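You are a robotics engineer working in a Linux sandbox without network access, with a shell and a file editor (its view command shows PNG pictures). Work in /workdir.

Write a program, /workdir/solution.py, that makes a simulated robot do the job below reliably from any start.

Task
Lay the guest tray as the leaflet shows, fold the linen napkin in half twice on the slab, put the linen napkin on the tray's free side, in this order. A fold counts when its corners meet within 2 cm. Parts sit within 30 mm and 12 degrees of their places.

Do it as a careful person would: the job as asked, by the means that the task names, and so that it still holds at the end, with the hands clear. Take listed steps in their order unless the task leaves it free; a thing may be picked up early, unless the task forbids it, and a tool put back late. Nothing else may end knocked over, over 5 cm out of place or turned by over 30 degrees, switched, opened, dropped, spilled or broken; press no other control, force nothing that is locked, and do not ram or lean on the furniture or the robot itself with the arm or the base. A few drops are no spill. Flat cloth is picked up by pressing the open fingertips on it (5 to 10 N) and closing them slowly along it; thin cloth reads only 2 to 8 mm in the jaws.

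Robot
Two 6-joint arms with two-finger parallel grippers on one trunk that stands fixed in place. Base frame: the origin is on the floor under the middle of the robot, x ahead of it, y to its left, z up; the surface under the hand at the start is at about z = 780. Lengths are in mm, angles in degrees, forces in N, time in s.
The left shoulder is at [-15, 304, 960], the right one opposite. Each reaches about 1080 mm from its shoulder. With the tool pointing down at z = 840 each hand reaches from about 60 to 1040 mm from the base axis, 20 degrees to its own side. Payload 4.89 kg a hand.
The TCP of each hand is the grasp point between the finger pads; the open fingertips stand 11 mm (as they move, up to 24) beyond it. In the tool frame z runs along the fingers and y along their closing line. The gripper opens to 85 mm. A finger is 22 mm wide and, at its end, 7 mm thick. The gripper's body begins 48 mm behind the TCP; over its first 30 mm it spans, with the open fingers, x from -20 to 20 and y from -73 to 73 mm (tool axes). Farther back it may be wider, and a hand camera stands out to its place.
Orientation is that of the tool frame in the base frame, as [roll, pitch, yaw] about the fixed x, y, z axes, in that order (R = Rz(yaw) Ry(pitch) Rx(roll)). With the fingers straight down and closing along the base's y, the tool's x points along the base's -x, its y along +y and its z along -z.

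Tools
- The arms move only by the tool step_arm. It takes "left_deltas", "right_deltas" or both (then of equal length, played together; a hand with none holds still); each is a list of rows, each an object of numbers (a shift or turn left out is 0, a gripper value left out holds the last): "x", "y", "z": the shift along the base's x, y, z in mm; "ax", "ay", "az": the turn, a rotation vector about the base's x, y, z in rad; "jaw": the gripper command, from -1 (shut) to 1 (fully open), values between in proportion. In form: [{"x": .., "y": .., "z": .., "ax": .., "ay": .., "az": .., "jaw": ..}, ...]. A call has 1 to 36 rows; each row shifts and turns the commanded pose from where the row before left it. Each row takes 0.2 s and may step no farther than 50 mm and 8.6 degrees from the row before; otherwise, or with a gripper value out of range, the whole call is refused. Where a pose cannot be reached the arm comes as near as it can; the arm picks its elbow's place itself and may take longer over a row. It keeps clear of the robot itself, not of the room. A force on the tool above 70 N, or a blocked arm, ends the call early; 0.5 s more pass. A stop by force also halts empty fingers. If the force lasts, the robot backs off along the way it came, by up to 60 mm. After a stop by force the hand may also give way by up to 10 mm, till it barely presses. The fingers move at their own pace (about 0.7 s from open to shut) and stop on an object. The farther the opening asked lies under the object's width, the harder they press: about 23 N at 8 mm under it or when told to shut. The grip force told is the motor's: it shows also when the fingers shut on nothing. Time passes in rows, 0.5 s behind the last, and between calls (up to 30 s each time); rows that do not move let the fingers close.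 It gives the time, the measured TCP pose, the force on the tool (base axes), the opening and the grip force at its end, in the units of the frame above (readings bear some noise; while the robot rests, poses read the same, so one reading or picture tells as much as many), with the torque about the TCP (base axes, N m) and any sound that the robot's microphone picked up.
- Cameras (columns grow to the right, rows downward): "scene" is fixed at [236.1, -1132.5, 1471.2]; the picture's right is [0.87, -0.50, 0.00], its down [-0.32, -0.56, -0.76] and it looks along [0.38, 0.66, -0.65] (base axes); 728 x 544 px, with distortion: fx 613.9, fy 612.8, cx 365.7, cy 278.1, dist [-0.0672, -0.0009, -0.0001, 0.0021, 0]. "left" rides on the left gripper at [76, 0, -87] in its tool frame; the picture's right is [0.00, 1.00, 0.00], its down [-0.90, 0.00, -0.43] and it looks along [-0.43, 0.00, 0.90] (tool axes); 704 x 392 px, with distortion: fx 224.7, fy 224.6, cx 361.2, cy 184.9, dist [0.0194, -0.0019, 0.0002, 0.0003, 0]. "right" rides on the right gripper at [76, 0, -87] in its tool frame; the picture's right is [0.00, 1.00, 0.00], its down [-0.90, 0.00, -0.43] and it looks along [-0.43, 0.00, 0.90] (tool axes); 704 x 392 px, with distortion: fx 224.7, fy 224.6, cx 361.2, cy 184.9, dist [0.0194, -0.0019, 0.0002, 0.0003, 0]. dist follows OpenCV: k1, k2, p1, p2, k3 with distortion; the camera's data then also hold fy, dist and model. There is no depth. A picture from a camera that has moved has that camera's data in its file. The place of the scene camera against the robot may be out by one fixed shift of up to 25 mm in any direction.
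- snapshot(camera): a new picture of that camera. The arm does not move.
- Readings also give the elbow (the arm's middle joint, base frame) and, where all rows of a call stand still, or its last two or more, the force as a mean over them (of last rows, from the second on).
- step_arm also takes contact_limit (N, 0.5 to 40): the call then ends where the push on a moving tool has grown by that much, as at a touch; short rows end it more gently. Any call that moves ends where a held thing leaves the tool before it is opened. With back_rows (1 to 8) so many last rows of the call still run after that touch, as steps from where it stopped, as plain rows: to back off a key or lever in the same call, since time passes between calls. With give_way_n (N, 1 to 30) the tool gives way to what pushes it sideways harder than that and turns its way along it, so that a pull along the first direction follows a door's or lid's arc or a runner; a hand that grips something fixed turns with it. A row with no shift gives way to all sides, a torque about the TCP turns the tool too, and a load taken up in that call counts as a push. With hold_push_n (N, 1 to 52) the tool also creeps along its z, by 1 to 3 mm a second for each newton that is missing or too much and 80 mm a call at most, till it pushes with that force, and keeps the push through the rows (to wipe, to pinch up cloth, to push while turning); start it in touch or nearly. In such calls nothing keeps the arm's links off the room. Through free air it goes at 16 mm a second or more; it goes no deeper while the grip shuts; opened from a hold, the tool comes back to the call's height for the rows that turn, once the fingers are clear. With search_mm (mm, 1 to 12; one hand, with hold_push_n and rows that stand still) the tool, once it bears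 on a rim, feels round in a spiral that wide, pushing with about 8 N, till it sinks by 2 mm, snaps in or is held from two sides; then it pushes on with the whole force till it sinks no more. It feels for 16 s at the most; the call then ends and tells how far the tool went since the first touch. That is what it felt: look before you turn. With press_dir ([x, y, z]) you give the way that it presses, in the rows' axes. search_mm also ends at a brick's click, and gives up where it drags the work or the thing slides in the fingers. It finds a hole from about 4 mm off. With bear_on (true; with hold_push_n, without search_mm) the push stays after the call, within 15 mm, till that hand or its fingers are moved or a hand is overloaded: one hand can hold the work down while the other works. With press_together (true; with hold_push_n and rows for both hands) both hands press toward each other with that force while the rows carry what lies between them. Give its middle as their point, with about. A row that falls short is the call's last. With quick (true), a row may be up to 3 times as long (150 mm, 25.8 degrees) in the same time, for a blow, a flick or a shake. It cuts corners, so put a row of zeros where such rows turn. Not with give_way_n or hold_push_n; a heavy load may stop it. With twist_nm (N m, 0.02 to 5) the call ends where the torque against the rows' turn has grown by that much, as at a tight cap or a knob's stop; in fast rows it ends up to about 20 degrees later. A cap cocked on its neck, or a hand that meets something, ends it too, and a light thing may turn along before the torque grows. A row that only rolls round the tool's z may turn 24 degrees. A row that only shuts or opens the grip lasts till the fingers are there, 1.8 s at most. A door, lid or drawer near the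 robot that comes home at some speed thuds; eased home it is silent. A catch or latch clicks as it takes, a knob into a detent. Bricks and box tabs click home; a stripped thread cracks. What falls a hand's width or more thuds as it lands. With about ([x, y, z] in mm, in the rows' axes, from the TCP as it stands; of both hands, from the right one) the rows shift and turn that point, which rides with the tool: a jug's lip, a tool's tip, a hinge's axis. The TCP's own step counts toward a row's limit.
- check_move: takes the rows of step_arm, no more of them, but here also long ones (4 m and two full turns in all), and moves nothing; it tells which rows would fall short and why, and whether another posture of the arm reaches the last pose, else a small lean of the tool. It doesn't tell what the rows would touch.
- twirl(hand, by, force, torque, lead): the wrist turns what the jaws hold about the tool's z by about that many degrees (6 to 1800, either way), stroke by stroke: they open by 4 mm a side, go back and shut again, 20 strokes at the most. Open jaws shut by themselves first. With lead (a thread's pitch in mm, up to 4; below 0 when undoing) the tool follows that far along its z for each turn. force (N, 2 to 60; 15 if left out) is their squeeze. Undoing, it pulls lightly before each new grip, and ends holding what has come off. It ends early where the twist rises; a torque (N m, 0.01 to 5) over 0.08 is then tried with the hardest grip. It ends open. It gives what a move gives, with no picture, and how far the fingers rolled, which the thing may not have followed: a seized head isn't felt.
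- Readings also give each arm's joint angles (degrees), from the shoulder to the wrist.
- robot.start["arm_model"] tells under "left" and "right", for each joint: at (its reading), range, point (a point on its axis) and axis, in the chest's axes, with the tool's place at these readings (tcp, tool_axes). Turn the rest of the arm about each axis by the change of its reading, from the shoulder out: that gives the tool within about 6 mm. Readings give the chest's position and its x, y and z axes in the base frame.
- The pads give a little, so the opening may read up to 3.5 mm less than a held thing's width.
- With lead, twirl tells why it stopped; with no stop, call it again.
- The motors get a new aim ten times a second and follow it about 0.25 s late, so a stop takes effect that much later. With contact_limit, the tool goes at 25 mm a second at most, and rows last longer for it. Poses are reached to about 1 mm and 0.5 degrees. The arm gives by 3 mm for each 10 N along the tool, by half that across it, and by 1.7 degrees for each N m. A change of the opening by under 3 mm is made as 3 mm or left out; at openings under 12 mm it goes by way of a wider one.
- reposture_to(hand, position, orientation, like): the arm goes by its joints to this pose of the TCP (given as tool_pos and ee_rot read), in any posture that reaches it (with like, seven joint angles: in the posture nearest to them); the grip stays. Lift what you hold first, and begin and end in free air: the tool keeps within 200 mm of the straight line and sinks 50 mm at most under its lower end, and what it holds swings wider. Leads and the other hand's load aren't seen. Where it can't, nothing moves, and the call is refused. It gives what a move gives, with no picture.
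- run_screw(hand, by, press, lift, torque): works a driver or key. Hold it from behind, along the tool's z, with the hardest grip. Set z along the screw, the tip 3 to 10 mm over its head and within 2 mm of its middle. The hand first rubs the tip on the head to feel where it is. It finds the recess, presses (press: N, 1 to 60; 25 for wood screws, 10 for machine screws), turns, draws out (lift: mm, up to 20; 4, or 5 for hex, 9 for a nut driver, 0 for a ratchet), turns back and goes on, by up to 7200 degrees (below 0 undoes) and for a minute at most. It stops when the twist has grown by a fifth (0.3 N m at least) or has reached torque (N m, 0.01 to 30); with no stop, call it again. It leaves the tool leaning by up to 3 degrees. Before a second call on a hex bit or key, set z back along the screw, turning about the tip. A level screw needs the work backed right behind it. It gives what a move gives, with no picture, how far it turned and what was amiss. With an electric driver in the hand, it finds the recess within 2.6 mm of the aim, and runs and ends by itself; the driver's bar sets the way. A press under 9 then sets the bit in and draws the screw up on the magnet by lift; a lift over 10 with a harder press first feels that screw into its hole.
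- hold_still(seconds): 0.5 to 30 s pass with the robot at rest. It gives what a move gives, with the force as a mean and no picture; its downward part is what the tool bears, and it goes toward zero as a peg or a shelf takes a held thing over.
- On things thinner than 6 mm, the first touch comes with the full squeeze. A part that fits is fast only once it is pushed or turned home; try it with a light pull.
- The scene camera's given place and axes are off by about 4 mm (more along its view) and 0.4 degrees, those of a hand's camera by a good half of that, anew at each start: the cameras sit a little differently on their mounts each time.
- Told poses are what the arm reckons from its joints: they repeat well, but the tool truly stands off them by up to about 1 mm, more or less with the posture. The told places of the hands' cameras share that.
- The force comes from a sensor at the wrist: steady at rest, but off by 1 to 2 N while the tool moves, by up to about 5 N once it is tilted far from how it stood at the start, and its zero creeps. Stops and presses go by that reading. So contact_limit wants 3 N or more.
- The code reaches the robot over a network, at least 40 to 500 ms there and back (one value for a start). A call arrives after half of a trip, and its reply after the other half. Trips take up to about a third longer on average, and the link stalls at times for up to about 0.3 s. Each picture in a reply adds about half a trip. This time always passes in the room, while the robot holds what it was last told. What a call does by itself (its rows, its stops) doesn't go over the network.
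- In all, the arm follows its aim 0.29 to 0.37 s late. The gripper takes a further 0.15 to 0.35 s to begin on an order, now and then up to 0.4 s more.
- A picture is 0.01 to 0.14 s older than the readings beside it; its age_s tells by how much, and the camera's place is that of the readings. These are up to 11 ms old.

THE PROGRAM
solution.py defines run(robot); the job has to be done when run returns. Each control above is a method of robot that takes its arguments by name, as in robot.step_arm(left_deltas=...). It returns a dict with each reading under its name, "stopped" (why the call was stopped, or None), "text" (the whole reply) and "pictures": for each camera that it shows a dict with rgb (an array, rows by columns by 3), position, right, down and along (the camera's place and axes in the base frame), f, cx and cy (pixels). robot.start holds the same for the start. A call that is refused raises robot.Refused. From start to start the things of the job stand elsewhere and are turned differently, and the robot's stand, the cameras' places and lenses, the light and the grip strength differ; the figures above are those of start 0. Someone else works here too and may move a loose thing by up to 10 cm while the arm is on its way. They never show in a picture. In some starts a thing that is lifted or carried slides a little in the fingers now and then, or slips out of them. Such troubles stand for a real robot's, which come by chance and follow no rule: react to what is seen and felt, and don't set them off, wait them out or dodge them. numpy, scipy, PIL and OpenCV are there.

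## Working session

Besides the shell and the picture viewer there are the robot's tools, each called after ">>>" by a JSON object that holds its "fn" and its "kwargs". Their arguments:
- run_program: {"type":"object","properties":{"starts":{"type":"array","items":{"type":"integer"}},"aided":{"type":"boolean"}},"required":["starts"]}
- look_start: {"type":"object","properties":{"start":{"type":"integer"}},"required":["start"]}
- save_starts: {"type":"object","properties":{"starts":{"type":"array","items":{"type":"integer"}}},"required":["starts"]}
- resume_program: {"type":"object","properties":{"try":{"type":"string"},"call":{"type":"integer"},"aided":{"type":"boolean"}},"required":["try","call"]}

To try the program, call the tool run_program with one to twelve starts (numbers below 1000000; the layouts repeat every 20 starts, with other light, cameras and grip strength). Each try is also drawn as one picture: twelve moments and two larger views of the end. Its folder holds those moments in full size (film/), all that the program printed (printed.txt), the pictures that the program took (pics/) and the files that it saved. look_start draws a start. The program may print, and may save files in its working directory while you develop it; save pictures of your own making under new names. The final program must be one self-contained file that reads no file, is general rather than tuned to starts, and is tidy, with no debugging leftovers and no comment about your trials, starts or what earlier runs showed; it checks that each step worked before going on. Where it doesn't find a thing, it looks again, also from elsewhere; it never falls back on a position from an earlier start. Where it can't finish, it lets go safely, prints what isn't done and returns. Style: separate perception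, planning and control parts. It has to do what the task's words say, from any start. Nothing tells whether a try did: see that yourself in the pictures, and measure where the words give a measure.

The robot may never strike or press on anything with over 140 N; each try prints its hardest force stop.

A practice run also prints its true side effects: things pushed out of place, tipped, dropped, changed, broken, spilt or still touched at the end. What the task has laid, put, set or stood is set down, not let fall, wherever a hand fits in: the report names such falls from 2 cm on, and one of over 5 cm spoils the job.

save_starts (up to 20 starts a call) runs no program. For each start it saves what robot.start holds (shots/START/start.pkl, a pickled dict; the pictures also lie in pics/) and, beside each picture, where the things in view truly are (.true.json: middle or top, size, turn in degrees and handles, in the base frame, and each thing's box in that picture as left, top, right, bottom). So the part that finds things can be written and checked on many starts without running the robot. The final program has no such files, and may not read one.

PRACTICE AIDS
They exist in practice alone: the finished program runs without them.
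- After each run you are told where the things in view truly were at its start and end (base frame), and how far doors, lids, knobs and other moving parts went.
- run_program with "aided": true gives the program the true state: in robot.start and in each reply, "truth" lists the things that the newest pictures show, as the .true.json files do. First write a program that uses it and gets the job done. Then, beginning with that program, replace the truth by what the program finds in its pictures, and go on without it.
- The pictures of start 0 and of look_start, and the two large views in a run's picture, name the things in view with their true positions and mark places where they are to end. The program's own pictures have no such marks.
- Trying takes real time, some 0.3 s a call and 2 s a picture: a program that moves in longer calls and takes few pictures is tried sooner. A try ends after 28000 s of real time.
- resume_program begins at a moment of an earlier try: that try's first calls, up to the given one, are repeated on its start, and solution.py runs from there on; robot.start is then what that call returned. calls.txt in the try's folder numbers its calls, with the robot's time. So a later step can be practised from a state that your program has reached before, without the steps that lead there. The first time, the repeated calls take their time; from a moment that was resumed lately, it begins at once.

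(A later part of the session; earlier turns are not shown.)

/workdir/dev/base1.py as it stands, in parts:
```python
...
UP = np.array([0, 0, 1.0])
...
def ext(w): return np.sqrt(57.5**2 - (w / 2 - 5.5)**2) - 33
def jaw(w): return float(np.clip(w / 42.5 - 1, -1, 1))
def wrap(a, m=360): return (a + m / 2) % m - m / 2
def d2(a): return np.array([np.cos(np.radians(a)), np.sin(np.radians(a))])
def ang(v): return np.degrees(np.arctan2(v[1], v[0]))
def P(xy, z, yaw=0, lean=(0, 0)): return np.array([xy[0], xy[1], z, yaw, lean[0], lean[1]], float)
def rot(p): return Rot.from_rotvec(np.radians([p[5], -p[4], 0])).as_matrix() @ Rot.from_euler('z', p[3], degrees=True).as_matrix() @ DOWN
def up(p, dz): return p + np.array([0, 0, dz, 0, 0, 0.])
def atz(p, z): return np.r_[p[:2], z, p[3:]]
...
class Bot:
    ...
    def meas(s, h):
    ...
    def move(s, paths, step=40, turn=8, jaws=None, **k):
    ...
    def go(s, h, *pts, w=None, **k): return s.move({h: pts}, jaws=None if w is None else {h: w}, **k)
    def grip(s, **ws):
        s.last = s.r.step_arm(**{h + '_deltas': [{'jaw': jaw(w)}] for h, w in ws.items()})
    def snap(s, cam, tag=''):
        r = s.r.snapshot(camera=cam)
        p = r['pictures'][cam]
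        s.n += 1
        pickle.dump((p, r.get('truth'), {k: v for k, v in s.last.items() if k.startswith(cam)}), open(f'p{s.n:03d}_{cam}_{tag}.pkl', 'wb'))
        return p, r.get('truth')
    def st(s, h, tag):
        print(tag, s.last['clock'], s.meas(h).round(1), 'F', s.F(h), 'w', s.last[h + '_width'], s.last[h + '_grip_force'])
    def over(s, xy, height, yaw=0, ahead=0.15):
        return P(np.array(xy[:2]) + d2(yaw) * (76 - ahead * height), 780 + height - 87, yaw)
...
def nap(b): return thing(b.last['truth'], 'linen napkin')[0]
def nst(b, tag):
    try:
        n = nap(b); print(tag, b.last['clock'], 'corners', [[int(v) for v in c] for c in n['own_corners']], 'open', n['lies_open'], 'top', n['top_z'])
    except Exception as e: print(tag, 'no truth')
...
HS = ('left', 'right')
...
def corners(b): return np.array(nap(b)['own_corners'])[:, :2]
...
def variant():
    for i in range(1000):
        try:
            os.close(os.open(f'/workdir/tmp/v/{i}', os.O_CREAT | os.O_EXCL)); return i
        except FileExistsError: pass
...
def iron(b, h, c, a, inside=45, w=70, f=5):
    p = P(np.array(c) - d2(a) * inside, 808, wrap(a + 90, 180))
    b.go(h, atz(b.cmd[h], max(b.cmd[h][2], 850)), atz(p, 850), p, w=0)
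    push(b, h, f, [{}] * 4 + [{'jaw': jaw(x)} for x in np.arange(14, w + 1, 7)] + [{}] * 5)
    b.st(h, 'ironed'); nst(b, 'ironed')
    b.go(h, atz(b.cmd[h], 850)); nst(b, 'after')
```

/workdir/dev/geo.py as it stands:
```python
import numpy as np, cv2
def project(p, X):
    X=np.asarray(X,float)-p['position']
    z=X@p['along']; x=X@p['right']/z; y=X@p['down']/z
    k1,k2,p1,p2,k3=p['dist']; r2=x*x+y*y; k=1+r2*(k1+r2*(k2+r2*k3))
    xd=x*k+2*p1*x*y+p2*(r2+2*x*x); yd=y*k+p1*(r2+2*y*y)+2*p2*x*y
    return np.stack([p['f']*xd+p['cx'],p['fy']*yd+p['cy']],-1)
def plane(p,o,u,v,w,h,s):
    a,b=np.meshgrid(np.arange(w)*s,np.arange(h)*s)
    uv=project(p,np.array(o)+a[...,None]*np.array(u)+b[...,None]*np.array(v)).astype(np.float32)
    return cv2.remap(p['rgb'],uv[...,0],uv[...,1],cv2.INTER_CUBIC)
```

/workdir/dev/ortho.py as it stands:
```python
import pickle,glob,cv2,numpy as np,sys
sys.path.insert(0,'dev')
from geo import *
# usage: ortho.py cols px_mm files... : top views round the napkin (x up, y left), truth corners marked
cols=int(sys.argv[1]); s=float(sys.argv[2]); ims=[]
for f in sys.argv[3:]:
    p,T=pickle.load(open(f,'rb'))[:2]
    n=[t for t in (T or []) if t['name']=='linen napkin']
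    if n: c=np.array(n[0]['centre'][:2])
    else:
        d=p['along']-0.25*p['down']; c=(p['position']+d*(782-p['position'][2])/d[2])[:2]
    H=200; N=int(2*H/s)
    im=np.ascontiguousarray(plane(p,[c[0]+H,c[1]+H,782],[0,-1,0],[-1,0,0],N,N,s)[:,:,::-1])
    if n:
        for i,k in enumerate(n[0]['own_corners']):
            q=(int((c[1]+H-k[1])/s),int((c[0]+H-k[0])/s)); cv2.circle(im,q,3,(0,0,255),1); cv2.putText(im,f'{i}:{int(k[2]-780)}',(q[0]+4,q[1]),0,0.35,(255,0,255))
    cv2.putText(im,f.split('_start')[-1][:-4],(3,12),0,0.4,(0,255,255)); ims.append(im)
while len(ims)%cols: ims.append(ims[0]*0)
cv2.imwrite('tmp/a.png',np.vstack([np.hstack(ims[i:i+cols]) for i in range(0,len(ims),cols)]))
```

View /workdir/tmp/a.png

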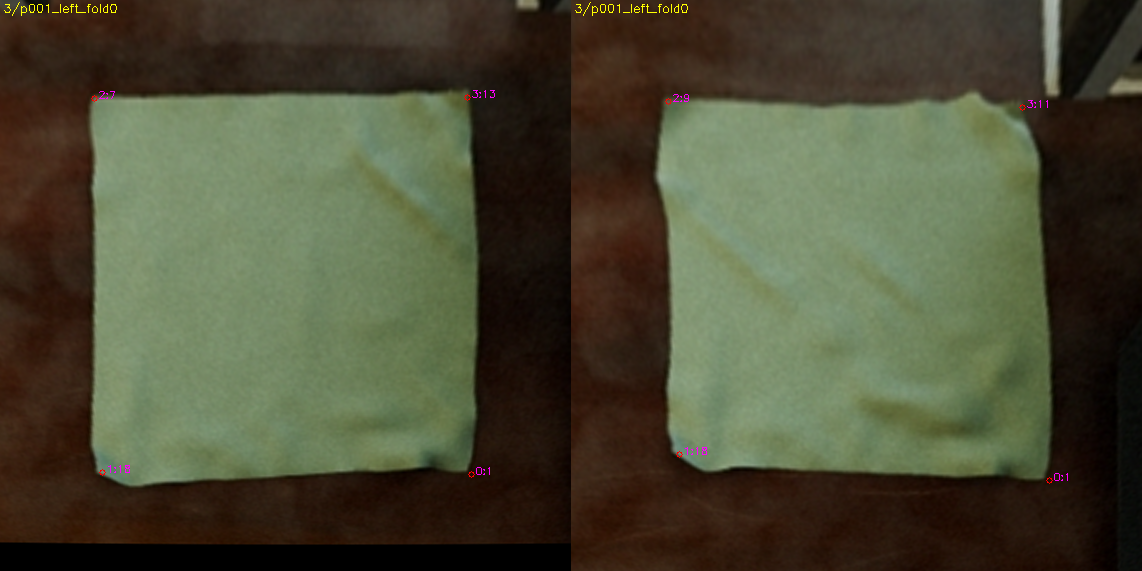

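```bash
cd /workdir && tail -14 runs/015_start3/calls.txt | cut -c1-120
cat >> dev/base1.py <<'EOF'
def held(b, hs):
    C = np.array(nap(b)['own_corners'])
    for h in hs:
        p = b.meas(h); q = (C - p[:3]) @ rot(p)
        print('   held', h, b.last[h + '_width'], [(i, v.round().tolist()) for i, v in enumerate(q) if np.linalg.norm(v) < 60])
def pinch3(b, grips, w=40, f=7):
    hs = list(grips)
    b.move({h: [atz(b.cmd[h], max(b.cmd[h][2], 860)), atz(grips[h], 860), atz(grips[h], 780 + ext(w) + 4)] for h in hs}, jaws={h: w for h in hs}, step=[40, 40, 20])
    ws = [w] * 3 + list(np.arange(w - 7, 11, -7)) + [0] * 4
    b.last = b.r.step_arm(**{h + '_deltas': [{'jaw': jaw(x)} for x in ws] for h in hs}, hold_push_n=f)
    for h in hs: b.cmd[h] = b.meas(h); b.st(h, 'pinch')
    b.move({h: [up(b.cmd[h], 1)] * 4 for h in hs}, jaws={h: 0 for h in hs})
    for h in hs: b.st(h, 'pinched')
    held(b, hs)
def iron2(b, spots, inside=45, w=70, f=5):
    g = {h: P(np.array(c) - d2(a) * inside, 808, b.cmd[h][3] + wrap(a + 90 - b.cmd[h][3], 180)) for h, (c, a) in spots.items()}
    b.move({h: [atz(b.cmd[h], max(b.cmd[h][2], 850)), atz(p, 850), p] for h, p in g.items()}, jaws={h: 0 for h in g})
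    b.last = b.r.step_arm(**{h + '_deltas': [{}] * 4 + [{'jaw': jaw(x)} for x in np.arange(14, w + 1, 7)] + [{}] * 4 for h in g}, hold_push_n=f)
    for h in g: b.cmd[h] = b.meas(h)
    b.move({h: [atz(b.cmd[h], 850)] for h in g}); nst(b, 'ironed')
def arc2(p0, p1, n=10, rise=0.8):
    r = np.linalg.norm(p1[:2] - p0[:2]) / 2; out = []
    for t in np.linspace(0, np.pi, n + 1)[1:]:
        p = p0 + (p1 - p0) * (1 - np.cos(t)) / 2; p[2] += rise * r * np.sin(t); out.append(p)
    return out
def close(b, c, tag, h='left', height=230):
    o = 'right' if h == 'left' else 'left'
    b.move({o: [atz(b.cmd[o], 950), P((400, -250 if o == 'right' else 550), 1000)], h: [atz(b.cmd[h], 950), b.over(c, height, 0, 0.2)]}, jaws={h: 85})
    p, T = b.snap(h, tag); b.last['truth'] = T; nst(b, tag)
EOF
cat > dev/c2.py <<'EOF'
def run(robot):
    b = Bot(robot); v = variant(); print('variant', v)
    b.last['truth'] = b.snap('left', 'flat')[1]
    C = corners(b)
    inset = (12, 4)[v]
    # far corners 2 (left), 3 (right) go onto the near ones
    g = {'left': P(C[2] - d2(45) * inset, 0, -45), 'right': P(C[3] - d2(-45) * inset, 0, 45)}
    pinch3(b, g)
    e = {'left': P(C[1] - d2(135) * 18, 810, -45 + 90), 'right': P(C[0] - d2(-135) * 18, 810, 45 - 90)}
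    A = {h: arc2(b.cmd[h], e[h]) for h in HS}
    b.move({h: A[h][:5] for h in HS}, step=25); nst(b, 'top'); held(b, HS)
    b.move({h: A[h][5:] for h in HS}, step=25); nst(b, 'down'); held(b, HS)
    b.grip(left=30, right=30); nst(b, 'open')
    b.move({h: [atz(b.cmd[h], 860)] for h in HS}); nst(b, 'free')
    close(b, (520, 214), 'fold1')
    iron2(b, {'left': (C[1], 135), 'right': (C[0], -135)})
    close(b, (520, 214), 'iron1')
EOF
rm -f tmp/v/*; cat dev/base1.py dev/c2.py > solution.py
```

```text
100 239.8 s step_arm
101 241.3 s step_arm
102 244.9 s step_arm
103 249.5 s step_arm
104 254.3 s step_arm
105 255.6 s step_arm
106 259.6 s step_arm
107 266.0 s step_arm
108 267.2 s step_arm
109 271.8 s step_arm
110 277.3 s step_arm
111 278.6 s step_arm
112 282.5 s step_arm
113 282.7 s snapshot
```

>>> {"fn": "resume_program", "kwargs": {"try": "runs/015_start3", "call": 112, "aided": true}}

```text
start 3: the program ran to its end; ended at 326 s after 15 calls; force stops 0; side effects: none; picture: runs/017_start3/film.png
truly, at the start (base frame, mm): guest tray middle [500.0, -210.0, 792.0], turned -90.0 degrees; teacup middle [754.0, -524.0, 811.0], turned -20.0 degrees; teacup middle [637.0, 139.0, 811.0], turned -175.0 degrees; creamer middle [724.0, -338.0, 813.0], turned -72.0 degrees; tea saucer middle [464.0, 150.0, 791.0], turned -92.0 degrees; wrapped tea cake middle [693.0, -261.0, 791.0], turned -104.0 degrees; wrapped rice cake middle [705.0, -176.0, 791.0], turned -112.0 degrees; linen napkin middle [424.0, -621.0, 797.0], its own corners [[438.0, -617.0, 781.0], [397.0, -699.0, 781.0], [471.0, -711.0, 781.0], [480.0, -490.0, 781.0]], 34% lying open; slab top [820.0, -100.0, 780.0], turned -90.0 degrees; tray's free side top [452.0, -125.0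, 782.0], turned -90.0 degrees; leaflet middle [881.0, -160.0, 913.0], turned -88.0 degrees; tower post middle [580.0, -840.0, 894.0], turned -90.0 degrees
truly, at the end (base frame, mm): guest tray middle [500.0, -210.0, 792.0], turned -90.0 degrees; teacup middle [581.0, -229.0, 814.0], turned 91.0 degrees; teacup middle [581.0, -101.0, 814.0], turned 90.0 degrees; creamer middle [593.0, -341.0, 816.0], turned -91.0 degrees; tea saucer middle [447.0, -299.0, 794.0], turned -93.0 degrees; wrapped tea cake middle [447.0, -299.0, 800.0], turned -90.0 degrees; wrapped rice cake middle [446.0, -298.0, 822.0], turned -90.0 degrees; linen napkin middle [495.0, 239.0, 783.0], its own corners [[453.0, 99.0, 781.0], [425.0, 368.0, 793.0], [457.0, 347.0, 811.0], [434.0, 109.0, 789.0]], 46% lying open; slab top [820.0, -100.0, 780.0], turned -90.0 degrees; tray's free side top [452.0, -125.0, 782.0], turned -90.0 degrees; large cup middle [639.0, 608.0, 814.0], turned 58.0 degrees
variant 0
pinch 296.8 [704.6 339.  805.3 -45.1  -0.1  -0.4] F [-0.82 -3.35  6.77] w 2.0 5.5
pinch 296.8 [705.7  98.3 805.2  44.9   0.    0.4] F [-0.95  2.61  6.7 ] w 2.0 5.0
pinched 298.5 [704.5 339.1 805.3 -45.1  -0.1  -0.4] F [ 0.03 -3.82  4.43] w 2.0 4.9
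pinched 298.5 [705.8  98.4 805.2  44.9  -0.1   0.5] F [-1.25  2.57  7.08] w 2.0 4.2
   held left 2.0 [(2, [-3.0, 0.0, 11.0])]
   held right 2.0 [(3, [2.0, 0.0, 11.0])]
top 301.3 corners [[457, 95, 781], [462, 349, 798], [586, 334, 890], [581, 97, 890]] open 0.57 top 890.0
   held left 2.3 [(2, [-3.0, 0.0, 11.0])]
   held right 2.6 [(3, [3.0, 0.0, 12.0])]
down 304.1 corners [[455, 90, 780], [457, 348, 794], [471, 337, 799], [465, 93, 796]] open 0.43 top 799.0
   held left 2.0 [(1, [-9.0, 18.0, 15.0]), (2, [-11.0, -0.0, 10.0])]
   held right 1.3 [(0, [1.0, -9.0, 29.0]), (3, [-4.0, -0.0, 12.0])]
open 306.7 corners [[459, 97, 781], [447, 357, 791], [480, 331, 801], [475, 98, 795]] open 0.44 top 801.0
free 307.9 corners [[462, 97, 781], [434, 364, 791], [464, 340, 810], [447, 106, 795]] open 0.45 top 810.0
fold1 311.3 corners [[462, 97, 781], [434, 364, 791], [462, 339, 811], [447, 106, 796]] open 0.45 top 811.0
ironed 322.0 corners [[453, 99, 781], [425, 368, 793], [457, 348, 811], [434, 109, 789]] open 0.46 top 811.0
iron1 325.5 corners [[453, 99, 781], [425, 368, 793], [457, 347, 811], [434, 109, 789]] open 0.46 top 811.0
```

>>> {"fn": "resume_program", "kwargs": {"try": "runs/015_start3", "call": 112, "aided": true}}

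```text
start 3: the program ran to its end; ended at 326 s after 15 calls; force stops 0; side effects: none; picture: runs/018_start3/film.png
truly, at the start (base frame, mm): guest tray middle [500.0, -210.0, 792.0], turned -90.0 degrees; teacup middle [754.0, -524.0, 811.0], turned -20.0 degrees; teacup middle [637.0, 139.0, 811.0], turned -175.0 degrees; creamer middle [724.0, -338.0, 813.0], turned -72.0 degrees; tea saucer middle [464.0, 150.0, 791.0], turned -92.0 degrees; wrapped tea cake middle [693.0, -261.0, 791.0], turned -104.0 degrees; wrapped rice cake middle [705.0, -176.0, 791.0], turned -112.0 degrees; linen napkin middle [424.0, -621.0, 797.0], its own corners [[438.0, -617.0, 781.0], [397.0, -699.0, 781.0], [471.0, -711.0, 781.0], [480.0, -490.0, 781.0]], 34% lying open; slab top [820.0, -100.0, 780.0], turned -90.0 degrees; tray's free side top [452.0, -125.0, 782.0], turned -90.0 degrees; leaflet middle [881.0, -160.0, 913.0], turned -88.0 degrees; tower post middle [580.0, -840.0, 894.0], turned -90.0 degrees
truly, at the end (base frame, mm): guest tray middle [500.0, -210.0, 792.0], turned -90.0 degrees; teacup middle [581.0, -229.0, 814.0], turned 91.0 degrees; teacup middle [581.0, -101.0, 814.0], turned 90.0 degrees; creamer middle [593.0, -341.0, 816.0], turned -91.0 degrees; tea saucer middle [447.0, -299.0, 794.0], turned -93.0 degrees; wrapped tea cake middle [447.0, -299.0, 800.0], turned -90.0 degrees; wrapped rice cake middle [446.0, -298.0, 822.0], turned -90.0 degrees; linen napkin middle [497.0, 193.0, 782.0], its own corners [[423.0, 73.0, 781.0], [460.0, 340.0, 790.0], [503.0, 311.0, 797.0], [455.0, 63.0, 800.0]], 46% lying open; slab top [820.0, -100.0, 780.0], turned -90.0 degrees; tray's free side top [452.0, -125.0, 782.0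], turned -90.0 degrees; large cup middle [639.0, 608.0, 814.0], turned 58.0 degrees
variant 1
pinch 296.2 [709.6 343.  805.4 -45.1  -0.1  -0.1] F [-1.41 -3.67  6.84] w 2.3 9.0
pinch 296.2 [712.3  92.  805.3  44.8   0.1   0.3] F [-0.89  3.66  6.74] w 1.7 28.8
pinched 297.9 [709.6 343.1 805.4 -45.1  -0.1  -0.1] F [-0.81 -3.56  4.66] w 2.3 8.6
pinched 297.9 [712.6  91.7 805.4  44.8   0.1   0.1] F [-0.37  2.79  4.98] w 1.7 28.0
   held left 2.3 [(2, [-1.0, -0.0, 17.0])]
   held right 1.7 [(3, [2.0, -0.0, 8.0])]
top 300.7 corners [[455, 95, 781], [473, 350, 798], [585, 338, 889], [584, 93, 895]] open 0.55 top 895.0
   held left 1.7 [(2, [1.0, 1.0, 15.0])]
   held right 1.7 [(3, [3.0, -0.0, 8.0])]
down 303.8 corners [[442, 92, 781], [465, 357, 784], [464, 328, 795], [461, 100, 800]] open 0.44 top 800.0
   held left 2.0 [(1, [-22.0, 21.0, 26.0]), (2, [-1.0, 1.0, 15.0])]
   held right 1.7 [(0, [9.0, -19.0, 27.0]), (3, [1.0, 0.0, 8.0])]
open 307.3 corners [[441, 92, 781], [468, 352, 792], [471, 319, 797], [476, 103, 808]] open 0.44 top 808.0
free 308.5 corners [[441, 92, 781], [468, 353, 792], [481, 319, 813], [472, 92, 813]] open 0.45 top 813.0
fold1 311.7 corners [[441, 92, 781], [468, 353, 792], [480, 320, 813], [473, 92, 813]] open 0.45 top 813.0
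ironed 322.7 corners [[423, 73, 781], [460, 340, 790], [503, 311, 797], [455, 63, 800]] open 0.46 top 800.0
iron1 326.1 corners [[423, 73, 781], [460, 340, 790], [503, 311, 797], [455, 63, 800]] open 0.46 top 800.0
```

```bash
cd /workdir; python3 dev/ortho.py 2 0.7 runs/017_start3/p00[23]*.pkl runs/018_start3/p00[23]*.pkl
```

```text
(no output)
```

View /workdir/tmp/a.png

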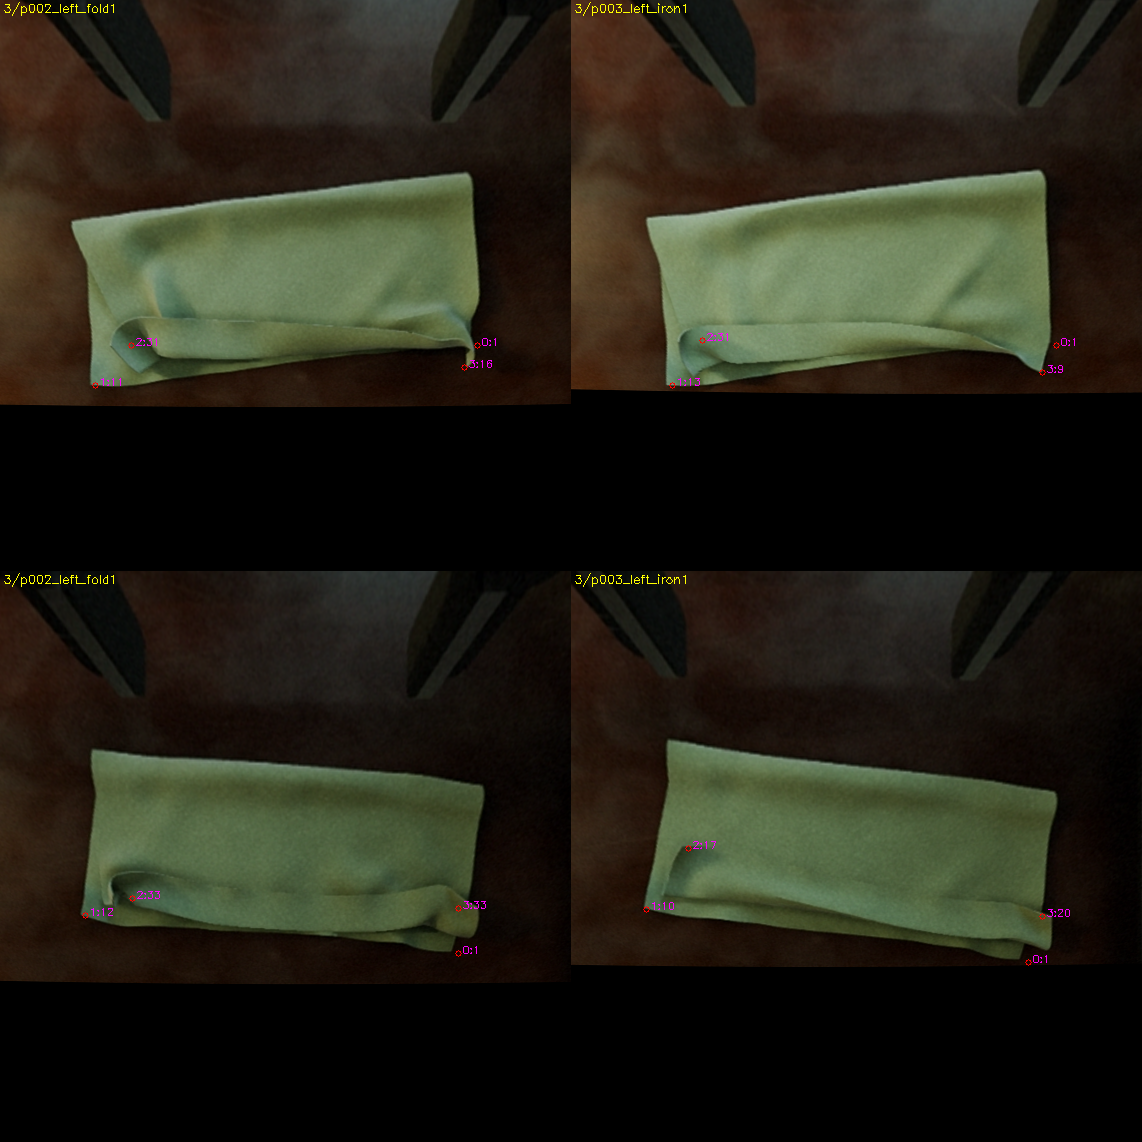

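```bash
cd /workdir
python3 -c "
import pickle,numpy as np
s=pickle.load(open('shots/3/start.pkl','rb'))
import pprint
for h in ('left','right'):
    print(h); m=s['arm_model'][h]
    if isinstance(m,dict):
        for k,v in m.items():
            if isinstance(v,list) and isinstance(v[0],dict):
                for j in v: print('  ',j)
            else: print(k,v)
print({k:v for k,v in s.items() if k not in ('pictures','arm_model','text','truth')})
"; python3 - <<'EOF'
import cv2
im=cv2.imread('/workdir/runs/018_start3/film.png'); print(im.shape)
EOF
ls runs/018_start3/film
```

```text
left
at [26.64, 19.51, 0.0, 81.48, 100.96, 89.93, 26.63]
range [[-170.0, 170.0], [-95.0, 112.0], [0.0, 0.0], [2.0, 164.0], [-66.0, 273.0], [-170.0, 170.0], [-175.0, 175.0]]
point [[60.0, 420.0, 0.0], [-1.9, 296.6, 0.0], [-1.9, 296.6, 0.0], [183.7, 350.1, 400.6], [527.7, 177.6, 325.8], [470.8, 64.1, 325.8], [560.1, 19.2, 225.8]]
axis [[0.0, 0.0, -1.0], [0.4483, 0.8939, 0.0], [0.0, 0.0, 0.0], [0.4483, 0.8939, 0.0], [-0.4483, -0.8939, 0.0], [0.8939, -0.4483, -0.0006], [0.001, 0.0008, 1.0]]
slides [False, False, False, False, False, False, False]
tcp [559.9, 19.0, 83.7]
tool_axes [[-1.0, 0.0001, 0.001], [0.0001, 1.0, -0.0008], [-0.001, -0.0008, -1.0]]
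right
at [-30.9, -11.66, 0.0, 106.9, 95.33, 90.04, -30.92]
range [[-170.0, 170.0], [-95.0, 112.0], [0.0, 0.0], [2.0, 164.0], [-66.0, 273.0], [-170.0, 170.0], [-175.0, 175.0]]
point [[60.0, -420.0, 0.0], [130.9, -301.6, 0.0], [130.9, -301.6, 0.0], [-10.1, -369.9, 416.2], [324.9, -570.3, 380.4], [390.1, -461.4, 380.4], [476.0, -512.8, 280.5]]
axis [[0.0, 0.0, 1.0], [0.5135, 0.8581, 0.0], [0.0, 0.0, 0.0], [0.5135, 0.8581, 0.0], [-0.5135, -0.8581, 0.0], [-0.8581, 0.5135, -0.0015], [0.001, -0.0013, -1.0]]
slides [False, False, False, False, False, False, False]
tcp [476.1, -513.0, 138.5]
tool_axes [[-1.0, -0.0004, -0.001], [-0.0004, 1.0, -0.0013], [0.001, -0.0013, -1.0]]
{'stopped': None, 'clock': 0.0, 'left_tool_pos': [560.0, 19.1, 1043.8], 'left_ee_rot': [180.0, -0.1, 180.0], 'left_ft_force': [0.0, 0.0, 0.0], 'left_torque': [0.0, 0.0, 0.0], 'left_width': 85.1, 'left_grip_force': 0.1, 'left_joint angles': [26.6, 19.5, 0.0, 81.5, 101.0, 89.9, 26.6], 'left_elbow': [184.0, 350.0, 1361.0], 'right_tool_pos': [475.9, -513.0, 1098.5], 'right_ee_rot': [-179.9, 0.1, 180.0], 'right_ft_force': [0.0, 0.0, 0.0], 'right_torque': [0.0, 0.0, 0.0], 'right_width': 85.1, 'right_grip_force': 0.1, 'right_joint angles': [-30.9, -11.7, 0.0, 106.9, 95.3, 90.0, -30.9], 'right_elbow': [-10.0, -370.0, 1375.9], 'chest position': [0.1, -0.1, 960.0], 'chest axes': [[1.0, -0.0002, 0.0], [0.0002, 1.0, 0.0], [0.0, 0.0, 1.0]]}
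(1000, 1280, 3)
00_279s.png
01_279s.png
02_296s.png
03_296s.png
04_296s.png
05_296s.png
06_312s.png
07_312s.png
08_312s.png
09_312s.png
10_326s.png
11_326s.png
```

```bash
cd /workdir && cat > dev/arms.py <<'EOF'
GRIPPER_BALLS = np.array([(0, 0, 8, 17), (0, 22, -22, 22), (0, -22, -22, 22), (0, 45, -50, 22), (0, -45, -50, 22), (0, 48, -80, 24), (0, -48, -80, 24),
    (0, 0, -75, 30), (0, 0, -115, 40), (50, 0, -100, 22), (80, 0, -97, 28), (-38, 0, -100, 24), (0, 0, -160, 44), (0, 0, -200, 44), (0, 0, -245, 50)], float)
def arm_shape(h, p):
    """balls (x, y, z, r) that cover the arm, and the margin to the limits of its reach"""
    side = 1 if h == 'left' else -1
    R = rot(p); base = np.array([60, 420 * side, 960.]); p5 = p[:3] - 242 * R[:, 2]
    rho = np.linalg.norm(p5[:2] - base[:2])
    heading = ang(p5 - base) + side * np.degrees(np.arcsin(min(1, 134 / max(rho, 1))))
    f = np.r_[d2(heading), 0]; n = np.r_[d2(heading + 90), 0]
    w = np.cross(R[:, 2], n); w /= np.linalg.norm(w)
    p4 = p5 - 100 * w
    a, z = (p4 - base) @ f, p4[2] - 960; D = np.hypot(a, z)
    rise = np.arctan2(z, a) + np.arccos(np.clip((425**2 + D**2 - 392**2) / (2 * 425 * D), -1, 1))
    elbow = base + 425 * (np.cos(rise) * f + np.sin(rise) * UP); out = side * n
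    links = [(base - 138 * out, elbow - 138 * out, 58), (elbow - 7 * out, p4 + 127 * out, 48), (p4 + 127 * out, p4, 46), (p4, p5, 46)]
    balls = [np.c_[np.linspace(s, e, 2 + int(np.linalg.norm(e - s) / 45)), np.full(2 + int(np.linalg.norm(e - s) / 45), r)] for s, e, r in links]
    balls.append(np.c_[p[:3] + GRIPPER_BALLS[:, :3] @ R.T, GRIPPER_BALLS[:, 3]])
    return np.vstack(balls), min(805 - D, D - 250, 3 * (170 - abs(heading - p[3])))
def gap(A, B): return (np.linalg.norm(A[:, None, :3] - B[None, :, :3], axis=2) - A[:, 3, None] - B[None, :, 3]).min()
def tip_pose(xy, z, yaw, lean=(0, 0), w=0):
    p = P(xy, z, yaw, lean); p[:3] -= rot(p)[:, 2] * (24 if w < 12 else ext(w)); return p
def two(mid, z, span, phi, splay=0, pitch=(0, 0), w=0):
    return {h: tip_pose(np.array(mid[:2]) + s * span / 2 * d2(phi), z, phi - 90 - 90 * s, -s * splay * d2(phi) + pitch, w) for h, s in (('left', 1), ('right', -1))}
def room(g):
    (A, a), (B, b) = arm_shape('left', g['left']), arm_shape('right', g['right'])
    return gap(A, B), a, b
EOF
cat > tmp/t.py <<'EOF'
exec(open('dev/base1.py').read()); exec(open('dev/arms.py').read())
p=P((560,19),1043.8,0); B,m=arm_shape('left',p); print(B[[0,10,11,20]].round(),m)
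for mid in ((600,220),(520,100),(650,50)):
  for span,splay in ((220,0),(104,0),(104,8),(104,15)):
    print(mid,span,splay,[ (phi,)+tuple(int(v) for v in room(two(mid,781,span,phi,splay))) for phi in (0,30,60,90,120,150,180)])
EOF
python3 tmp/t.py
```

```text
[[  -2.  297.  960.   58.]
 [ 125.  233. 1361.   58.]
 [ 184.  350. 1361.   48.]
 [ 528.  177. 1286.   48.]] 185.61648129840546
(600, 220) 220 0 [(0, 24, -12, 139), (30, 47, 62, 176), (60, 89, 141, 181), (90, 96, 189, 154), (120, 96, 137, 104), (150, 96, 108, 46), (180, 55, 115, -2)]
(600, 220) 104 0 [(0, -83, -11, 105), (30, -36, 71, 122), (60, -20, 156, 124), (90, -20, 202, 112), (120, -19, 178, 89), (150, -19, 166, 62), (180, -29, 169, 38)]
(600, 220) 104 8 [(0, -14, -12, 129), (30, 12, 65, 157), (60, 15, 146, 162), (90, 15, 192, 140), (120, 15, 150, 99), (150, 15, 127, 52), (180, 15, 132, 11)]
(600, 220) 104 15 [(0, 46, -13, 147), (30, 46, 61, 187), (60, 46, 138, 193), (90, 46, 186, 163), (120, 46, 126, 107), (150, 46, 94, 42), (180, 46, 101, -13)]
(520, 100) 220 0 [(0, 32, 22, 269), (30, 65, 98, 233), (60, 96, 179, 229), (90, 96, 147, 258), (120, 96, 104, 233), (150, 93, 91, 147), (180, 49, 115, 67)]
(520, 100) 104 0 [(0, -61, 27, 250), (30, -19, 110, 266), (60, -20, 196, 268), (90, -20, 174, 255), (120, -19, 155, 232), (150, -19, 150, 160), (180, -34, 160, 74)]
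(520, 100) 104 8 [(0, -5, 24, 274), (30, 15, 102, 251), (60, 15, 185, 248), (90, 15, 155, 271), (120, 15, 120, 239), (150, 15, 110, 152), (180, 14, 128, 69)]
(520, 100) 104 15 [(0, 46, 21, 261), (30, 46, 96, 221), (60, 46, 176, 216), (90, 46, 140, 249), (120, 46, 90, 230), (150, 46, 76, 145), (180, 46, 103, 65)]
(650, 50) 220 0 [(0, 32, 24, 239), (30, 68, 103, 266), (60, 95, 186, 258), (90, 96, 267, 220), (120, 96, 244, 165), (150, 80, 228, 109), (180, 39, 248, 44)]
(650, 50) 104 0 [(0, -61, 28, 197), (30, -19, 113, 208), (60, -20, 200, 205), (90, -20, 241, 188), (120, -19, 261, 162), (150, -19, 267, 135), (180, -48, 258, 49)]
(650, 50) 104 8 [(0, -5, 25, 225), (30, 15, 106, 246), (60, 15, 191, 240), (90, 15, 259, 210), (120, 15, 260, 164), (150, 15, 248, 118), (180, 2, 264, 46)]
(650, 50) 104 15 [(0, 46, 23, 249), (30, 46, 101, 276), (60, 46, 183, 270), (90, 46, 272, 228), (120, 46, 232, 165), (150, 46, 216, 102), (180, 46, 238, 43)]
```

```bash
cd /workdir && cat > dev/fold.py <<'EOF'
def lift_fold(b, mid, span, phi, end, phi1, side, splay=0, w=40, f=7, pitch=40, hands=HS, high=150, press=0, hang=115):
    """end: where the crease is to lie; side: +1 travel along d2(phi1 - 90)"""
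    def at(xy, z, ph, pit=(0, 0), w=0):
        g = two(xy, z, span, ph, splay, np.array(pit), w)
        return {h: g[h] for h in hands}
    g = at(mid, 780, phi, w=w)
    pinch3(b, g, w, f)
    d = side * d2(phi1 - 90); s0 = np.array(end) - d * 150
    path = [at(mid, 781 + high, phi)] + [at(np.array(mid) + (s0 - 25 * d - mid) * t, 781 + high, phi + (phi1 - phi) * t) for t in (.33, .67, 1)]
    b.move({h: [p[h] for p in path] for h in hands}, step=25); nst(b, 'hang')
    for h in hands: b.st(h, 'hang')
    b.snap('scene', 'hang')
    path = [at(s0 + d * s, 781 + z * hang / 115, phi1, -d * pitch * l) for s, z, l in ((0, 117, 0), (50, 103, .1), (100, 68, .5), (135, 28, .9), (150, 5 + 7 * pitch / 40, 1))]
    b.move({h: [p[h] for p in path] for h in hands}, step=20); nst(b, 'laid')
    keep = {h: b.cmd[h].copy() for h in hands}
    b.grip(**{h: 30 for h in hands}); nst(b, 'open')
    b.move({h: [b.cmd[h] + np.r_[-rot(b.cmd[h])[:, 2] * 30, 0, 0, 0], atz(b.cmd[h] + np.r_[-rot(b.cmd[h])[:, 2] * 30, 0, 0, 0], 880)] for h in hands}); nst(b, 'free')
    return keep
def spread_of(b):
    C = np.array(nap(b)['own_corners']); return np.linalg.norm(C[:, None] - C[None], axis=2).round()
def far(b, c, tag, h='left', height=300):
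    o = 'right' if h == 'left' else 'left'
    b.go(o, atz(b.cmd[o], 950), P((400, -250 if o == 'right' else 550), 1000))
    b.go(h, atz(b.cmd[h], 950), b.over(c, height, 0, -0.05), w=85)
    p, T = b.snap(h, tag); b.last['truth'] = T; nst(b, tag)
EOF
cat > dev/c2.py <<'EOF'
def run(robot):
    b = Bot(robot); v = variant(); print('variant', v)
    b.last['truth'] = b.snap('left', 'flat')[1]
    C = corners(b); mid = C.mean(0); phi = ang(C[1] + C[2] - C[0] - C[3])
    side = (1, -1)[v]; phi1 = 135; d = side * d2(phi1 - 90); ctr = np.array([590, 240.])
    lift_fold(b, mid, 226, phi, ctr + 55 * d, phi1, side)
    far(b, ctr, 'fold1'); print(spread_of(b))
    C = corners(b); e = d2(phi1); L = C[np.argsort(C @ e)]; A, B = L[:2].mean(0), L[2:].mean(0)
    phi = ang(B - A) - 90; mid = (A + B) / 2 + side * d2(phi) * 63
    ctr = np.array([590, 200.])
    if v == 0: lift_fold(b, mid, 100, phi, ctr + 55 * d2(0), 90, 1, splay=12)
    else: lift_fold(b, mid + side * d2(phi) * 10, 0, phi, ctr + 55 * d2(0), 90, 1, hands=('left',))
    far(b, ctr, 'fold2'); print(spread_of(b))
EOF
rm -f tmp/v/*; cat dev/base1.py dev/arms.py dev/fold.py dev/c2.py > solution.py
```

```text
(no output)
```

>>> {"fn": "resume_program", "kwargs": {"try": "runs/015_start3", "call": 112, "aided": true}}

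```text
start 3: the program ran to its end; ended at 344 s after 23 calls; force stops 0; side effects: none; picture: runs/019_start3/film.png
truly, at the start (base frame, mm): guest tray middle [500.0, -210.0, 792.0], turned -90.0 degrees; teacup middle [754.0, -524.0, 811.0], turned -20.0 degrees; teacup middle [637.0, 139.0, 811.0], turned -175.0 degrees; creamer middle [724.0, -338.0, 813.0], turned -72.0 degrees; tea saucer middle [464.0, 150.0, 791.0], turned -92.0 degrees; wrapped tea cake middle [693.0, -261.0, 791.0], turned -104.0 degrees; wrapped rice cake middle [705.0, -176.0, 791.0], turned -112.0 degrees; linen napkin middle [424.0, -621.0, 797.0], its own corners [[438.0, -617.0, 781.0], [397.0, -699.0, 781.0], [471.0, -711.0, 781.0], [480.0, -490.0, 781.0]], 34% lying open; slab top [820.0, -100.0, 780.0], turned -90.0 degrees; tray's free side top [452.0, -125.0, 782.0], turned -90.0 degrees; leaflet middle [881.0, -160.0, 913.0], turned -88.0 degrees; tower post middle [580.0, -840.0, 894.0], turned -90.0 degrees
truly, at the end (base frame, mm): guest tray middle [500.0, -210.0, 792.0], turned -90.0 degrees; teacup middle [581.0, -229.0, 814.0], turned 91.0 degrees; teacup middle [581.0, -101.0, 814.0], turned 90.0 degrees; creamer middle [593.0, -341.0, 816.0], turned -91.0 degrees; tea saucer middle [447.0, -299.0, 794.0], turned -93.0 degrees; wrapped tea cake middle [447.0, -299.0, 800.0], turned -90.0 degrees; wrapped rice cake middle [446.0, -298.0, 822.0], turned -90.0 degrees; linen napkin middle [579.0, 205.0, 785.0], its own corners [[529.0, 130.0, 784.0], [525.0, 141.0, 797.0], [490.0, 176.0, 781.0], [532.0, 197.0, 780.0]], 29% lying open; slab top [820.0, -100.0, 780.0], turned -90.0 degrees; leaflet middle [881.0, -160.0, 913.0],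 turned -88.0 degrees; large cup middle [639.0, 608.0, 814.0], turned 58.0 degrees
8, 781]] open 0.5 top 801.0
SHORT left [ 0.4 -0.2 17.3 -0.5  0.   0.1] ['row 1 (row 1: joint 3 at its end (1 is at the shoulder); short by 26.0 mm and 0.0 degrees)']
SHORT right [-6.  -6.1 -0.1  0.   0.   0. ] ['row 1 (row 1: joint 3 at its end (1 is at the shoulder); short by 26.0 mm and 0.0 degrees)']
free 307.7 corners [[619, 84, 781], [447, 272, 801], [436, 275, 781], [622, 88, 781]] open 0.5 top 801.0
SHORT right [ 266.8  406.2 -108.6  135.1  -10.6  -10.9] ['row 1 (row 1: joint 3 at its end (1 is at the shoulder); short by 24.0 mm and 0.0 degrees)']
SHORT left [-32.2  18.9  -9.6  -9.2  -2.7  -2.7] [' arm can: row 8 (row 8: the arm would meet the other arm; short by 9.0 mm and 2.0 degrees)']
fold1 311.2 corners [[619, 84, 781], [447, 272, 801], [436, 275, 781], [622, 88, 781]] open 0.5 top 801.0
[[  0. 256. 265.   5.]
 [256.   0.  23. 255.]
 [265.  23.   0. 264.]
 [  5. 255. 264.   0.]]
pinch 326.5 [ 619.   259.6  807.3 -134.7   -8.4   -8.1] F [-0.84  0.83  7.18] w 3.3 8.6
pinch 326.5 [537.8 186.3 807.3  44.1   8.7   8.6] F [1.05 0.06 7.11] w 2.3 7.5
pinched 328.2 [ 619.2  259.7  807.3 -134.7   -8.7   -8.2] F [-1.29  0.13  5.11] w 3.3 8.9
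pinched 328.2 [537.9 186.5 807.4  44.1   8.6   8.5] F [ 1.31 -0.61  5.56] w 2.0 6.3
   held left 3.3 []
   held right 2.0 []
hang 331.8 corners [[482, 135, 809], [437, 145, 812], [475, 176, 781], [483, 176, 781]] open 0.09 top 941.0
hang 331.8 [469.6 254.6 952.  -90.4   0.  -12.4] F [ 0.5  0.  -0.2] w 3.3 8.5
hang 331.8 [469.5 144.2 950.4  89.8   0.1  11.9] F [ 1.5 -0.3 -0.6] w 2.0 6.0
laid 336.1 corners [[529, 130, 784], [524, 142, 798], [490, 176, 781], [532, 197, 780]] open 0.28 top 806.0
open 337.7 corners [[529, 130, 784], [524, 141, 797], [490, 176, 781], [532, 197, 780]] open 0.29 top 806.0
SHORT left [ -0.6  -0.1 -50.   -0.1  -0.1  -0.2] ['row 1 (row 1: joint 3 at its end (1 is at the shoulder); short by 26.0 mm and 0.0 degrees)']
SHORT right [-23.2   2.4 -64.4  -0.1   1.5  -0. ] ['row 1 (row 1: joint 3 at its end (1 is at the shoulder); short by 26.0 mm and 0.0 degrees)']
free 338.7 corners [[529, 130, 784], [525, 141, 797], [490, 176, 781], [532, 197, 780]] open 0.29 top 805.0
SHORT right [ 254.2  391.2 -151.5   90.1  -38.2   12.2] ['row 2 (row 2: joint 3 at its end (1 is at the shoulder); short by 34.0 mm and 0.0 degrees)']
fold2 344.0 corners [[529, 130, 784], [525, 141, 797], [490, 176, 781], [532, 197, 780]] open 0.29 top 805.0
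[[ 0. 17. 60. 67.]
 [17.  0. 52. 59.]
 [60. 52.  0. 47.]
 [67. 59. 47.  0.]]
```

>>> {"fn": "resume_program", "kwargs": {"try": "runs/015_start3", "call": 112, "aided": true}}

```text
start 3: the program ran to its end; ended at 340 s after 23 calls; force stops 0; side effects: none; picture: runs/020_start3/film.png
truly, at the start (base frame, mm): guest tray middle [500.0, -210.0, 792.0], turned -90.0 degrees; teacup middle [754.0, -524.0, 811.0], turned -20.0 degrees; teacup middle [637.0, 139.0, 811.0], turned -175.0 degrees; creamer middle [724.0, -338.0, 813.0], turned -72.0 degrees; tea saucer middle [464.0, 150.0, 791.0], turned -92.0 degrees; wrapped tea cake middle [693.0, -261.0, 791.0], turned -104.0 degrees; wrapped rice cake middle [705.0, -176.0, 791.0], turned -112.0 degrees; linen napkin middle [424.0, -621.0, 797.0], its own corners [[438.0, -617.0, 781.0], [397.0, -699.0, 781.0], [471.0, -711.0, 781.0], [480.0, -490.0, 781.0]], 34% lying open; slab top [820.0, -100.0, 780.0], turned -90.0 degrees; tray's free side top [452.0, -125.0, 782.0], turned -90.0 degrees; leaflet middle [881.0, -160.0, 913.0], turned -88.0 degrees; tower post middle [580.0, -840.0, 894.0], turned -90.0 degrees
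truly, at the end (base frame, mm): guest tray middle [500.0, -210.0, 792.0], turned -90.0 degrees; teacup middle [581.0, -229.0, 814.0], turned 91.0 degrees; teacup middle [581.0, -101.0, 814.0], turned 90.0 degrees; creamer middle [593.0, -341.0, 816.0], turned -91.0 degrees; tea saucer middle [447.0, -299.0, 794.0], turned -93.0 degrees; wrapped tea cake middle [447.0, -299.0, 800.0], turned -90.0 degrees; wrapped rice cake middle [446.0, -298.0, 822.0], turned -90.0 degrees; linen napkin middle [663.0, 288.0, 790.0], its own corners [[723.0, 166.0, 786.0], [562.0, 362.0, 795.0], [594.0, 396.0, 782.0], [733.0, 223.0, 781.0]], 33% lying open; slab top [820.0, -100.0, 780.0], turned -90.0 degrees; tray's free side top [452.0, -125.0, 782.0], turned -90.0 degrees; leaflet middle [881.0, -160.0, 913.0], turned -88.0 degrees; large cup middle [639.0, 608.0, 814.0], turned 58.0 degrees
14 (row 14: joint 3 at its end (1 is at the shoulder); short by 11.0 mm and 2.0 degrees)']
SHORT right [-49.  -48.1  -5.  -12.9   0.3  -0.1] ['w 14 (row 14: joint 3 at its end (1 is at the shoulder); short by 11.0 mm and 2.0 degrees)']
hang 301.9 corners [[715, 183, 803], [557, 385, 819], [580, 410, 807], [725, 188, 807]] open 0.1 top 941.0
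hang 301.9 [589.2 391.5 951.9 -56.1   0.1  -0.2] F [-0.7 -0.2 -0.5] w 2.3 3.7
hang 301.9 [705.8 196.8 950.  122.1   0.3  -0.1] F [ 0.2 -0.2  0.3] w 2.0 8.4
SHORT left [124.9 119.1 130.7  -7.3 -28.2 -28.4] ['row 1 (row 1: joint 3 at its end (1 is at the shoulder); short by 15.0 mm and 4.0 degrees)']
SHORT right [ 87.1  88.  136.8 -12.4 -27.9 -28.3] ['row 1 (row 1: joint 3 at its end (1 is at the shoulder); short by 15.0 mm and 4.0 degrees)']
laid 303.2 corners [[721, 183, 802], [559, 384, 807], [584, 408, 797], [727, 186, 806]] open 0.09 top 937.0
open 304.9 corners [[716, 169, 789], [561, 364, 794], [593, 397, 781], [729, 220, 782]] open 0.3 top 826.0
SHORT left [-0.2  0.1 92.5 -0.   0.   0. ] ['row 1 (row 1: joint 3 at its end (1 is at the shoulder); short by 21.0 mm and 0.0 degrees)']
SHORT right [-1.1 -2.  76.9  0.3  0.   0.1] ['row 1 (row 1: joint 3 at its end (1 is at the shoulder); short by 21.0 mm and 0.0 degrees)']
free 305.9 corners [[716, 169, 789], [561, 364, 794], [593, 397, 781], [729, 220, 782]] open 0.3 top 826.0
fold1 312.6 corners [[716, 169, 789], [561, 364, 794], [593, 397, 781], [729, 220, 782]] open 0.3 top 826.0
[[  0. 249. 259.  53.]
 [249.   0.  48. 222.]
 [259.  48.   0. 223.]
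 [ 53. 222. 223.   0.]]
pinch 321.3 [ 592.8  241.9  804.  -142.     0.1    0.1] F [-1.02  0.41  6.22] w 24.4 0.4
pinched 323.0 [ 592.8  242.1  805.2 -142.     0.1    0.1] F [-0.08  0.46 -0.43] w 0.0 22.4
   held left 0.0 []
hang 327.0 corners [[716, 169, 789], [561, 364, 794], [593, 397, 781], [729, 220, 782]] open 0.3 top 826.0
hang 327.0 [470.  200.1 954.3 -90.2   0.1  -0. ] F [-0.5  0.  -0.7] w 0.0 21.8
laid 331.1 corners [[714, 168, 790], [562, 364, 794], [593, 397, 781], [729, 220, 781]] open 0.32 top 814.0
open 332.5 corners [[720, 164, 784], [562, 363, 795], [593, 397, 782], [733, 223, 781]] open 0.33 top 811.0
free 333.9 corners [[723, 166, 786], [562, 362, 795], [594, 396, 782], [733, 223, 781]] open 0.33 top 811.0
fold2 339.3 corners [[723, 166, 786], [562, 362, 795], [594, 396, 782], [733, 223, 781]] open 0.33 top 811.0
[[  0. 254. 264.  58.]
 [254.   0.  48. 221.]
 [264.  48.   0. 222.]
 [ 58. 221. 222.   0.]]
```

```bash
cd /workdir; python3 dev/ortho.py 2 0.8 runs/019_start3/p*fold*.pkl runs/020_start3/p*fold*.pkl
```

```text
(no output)
```

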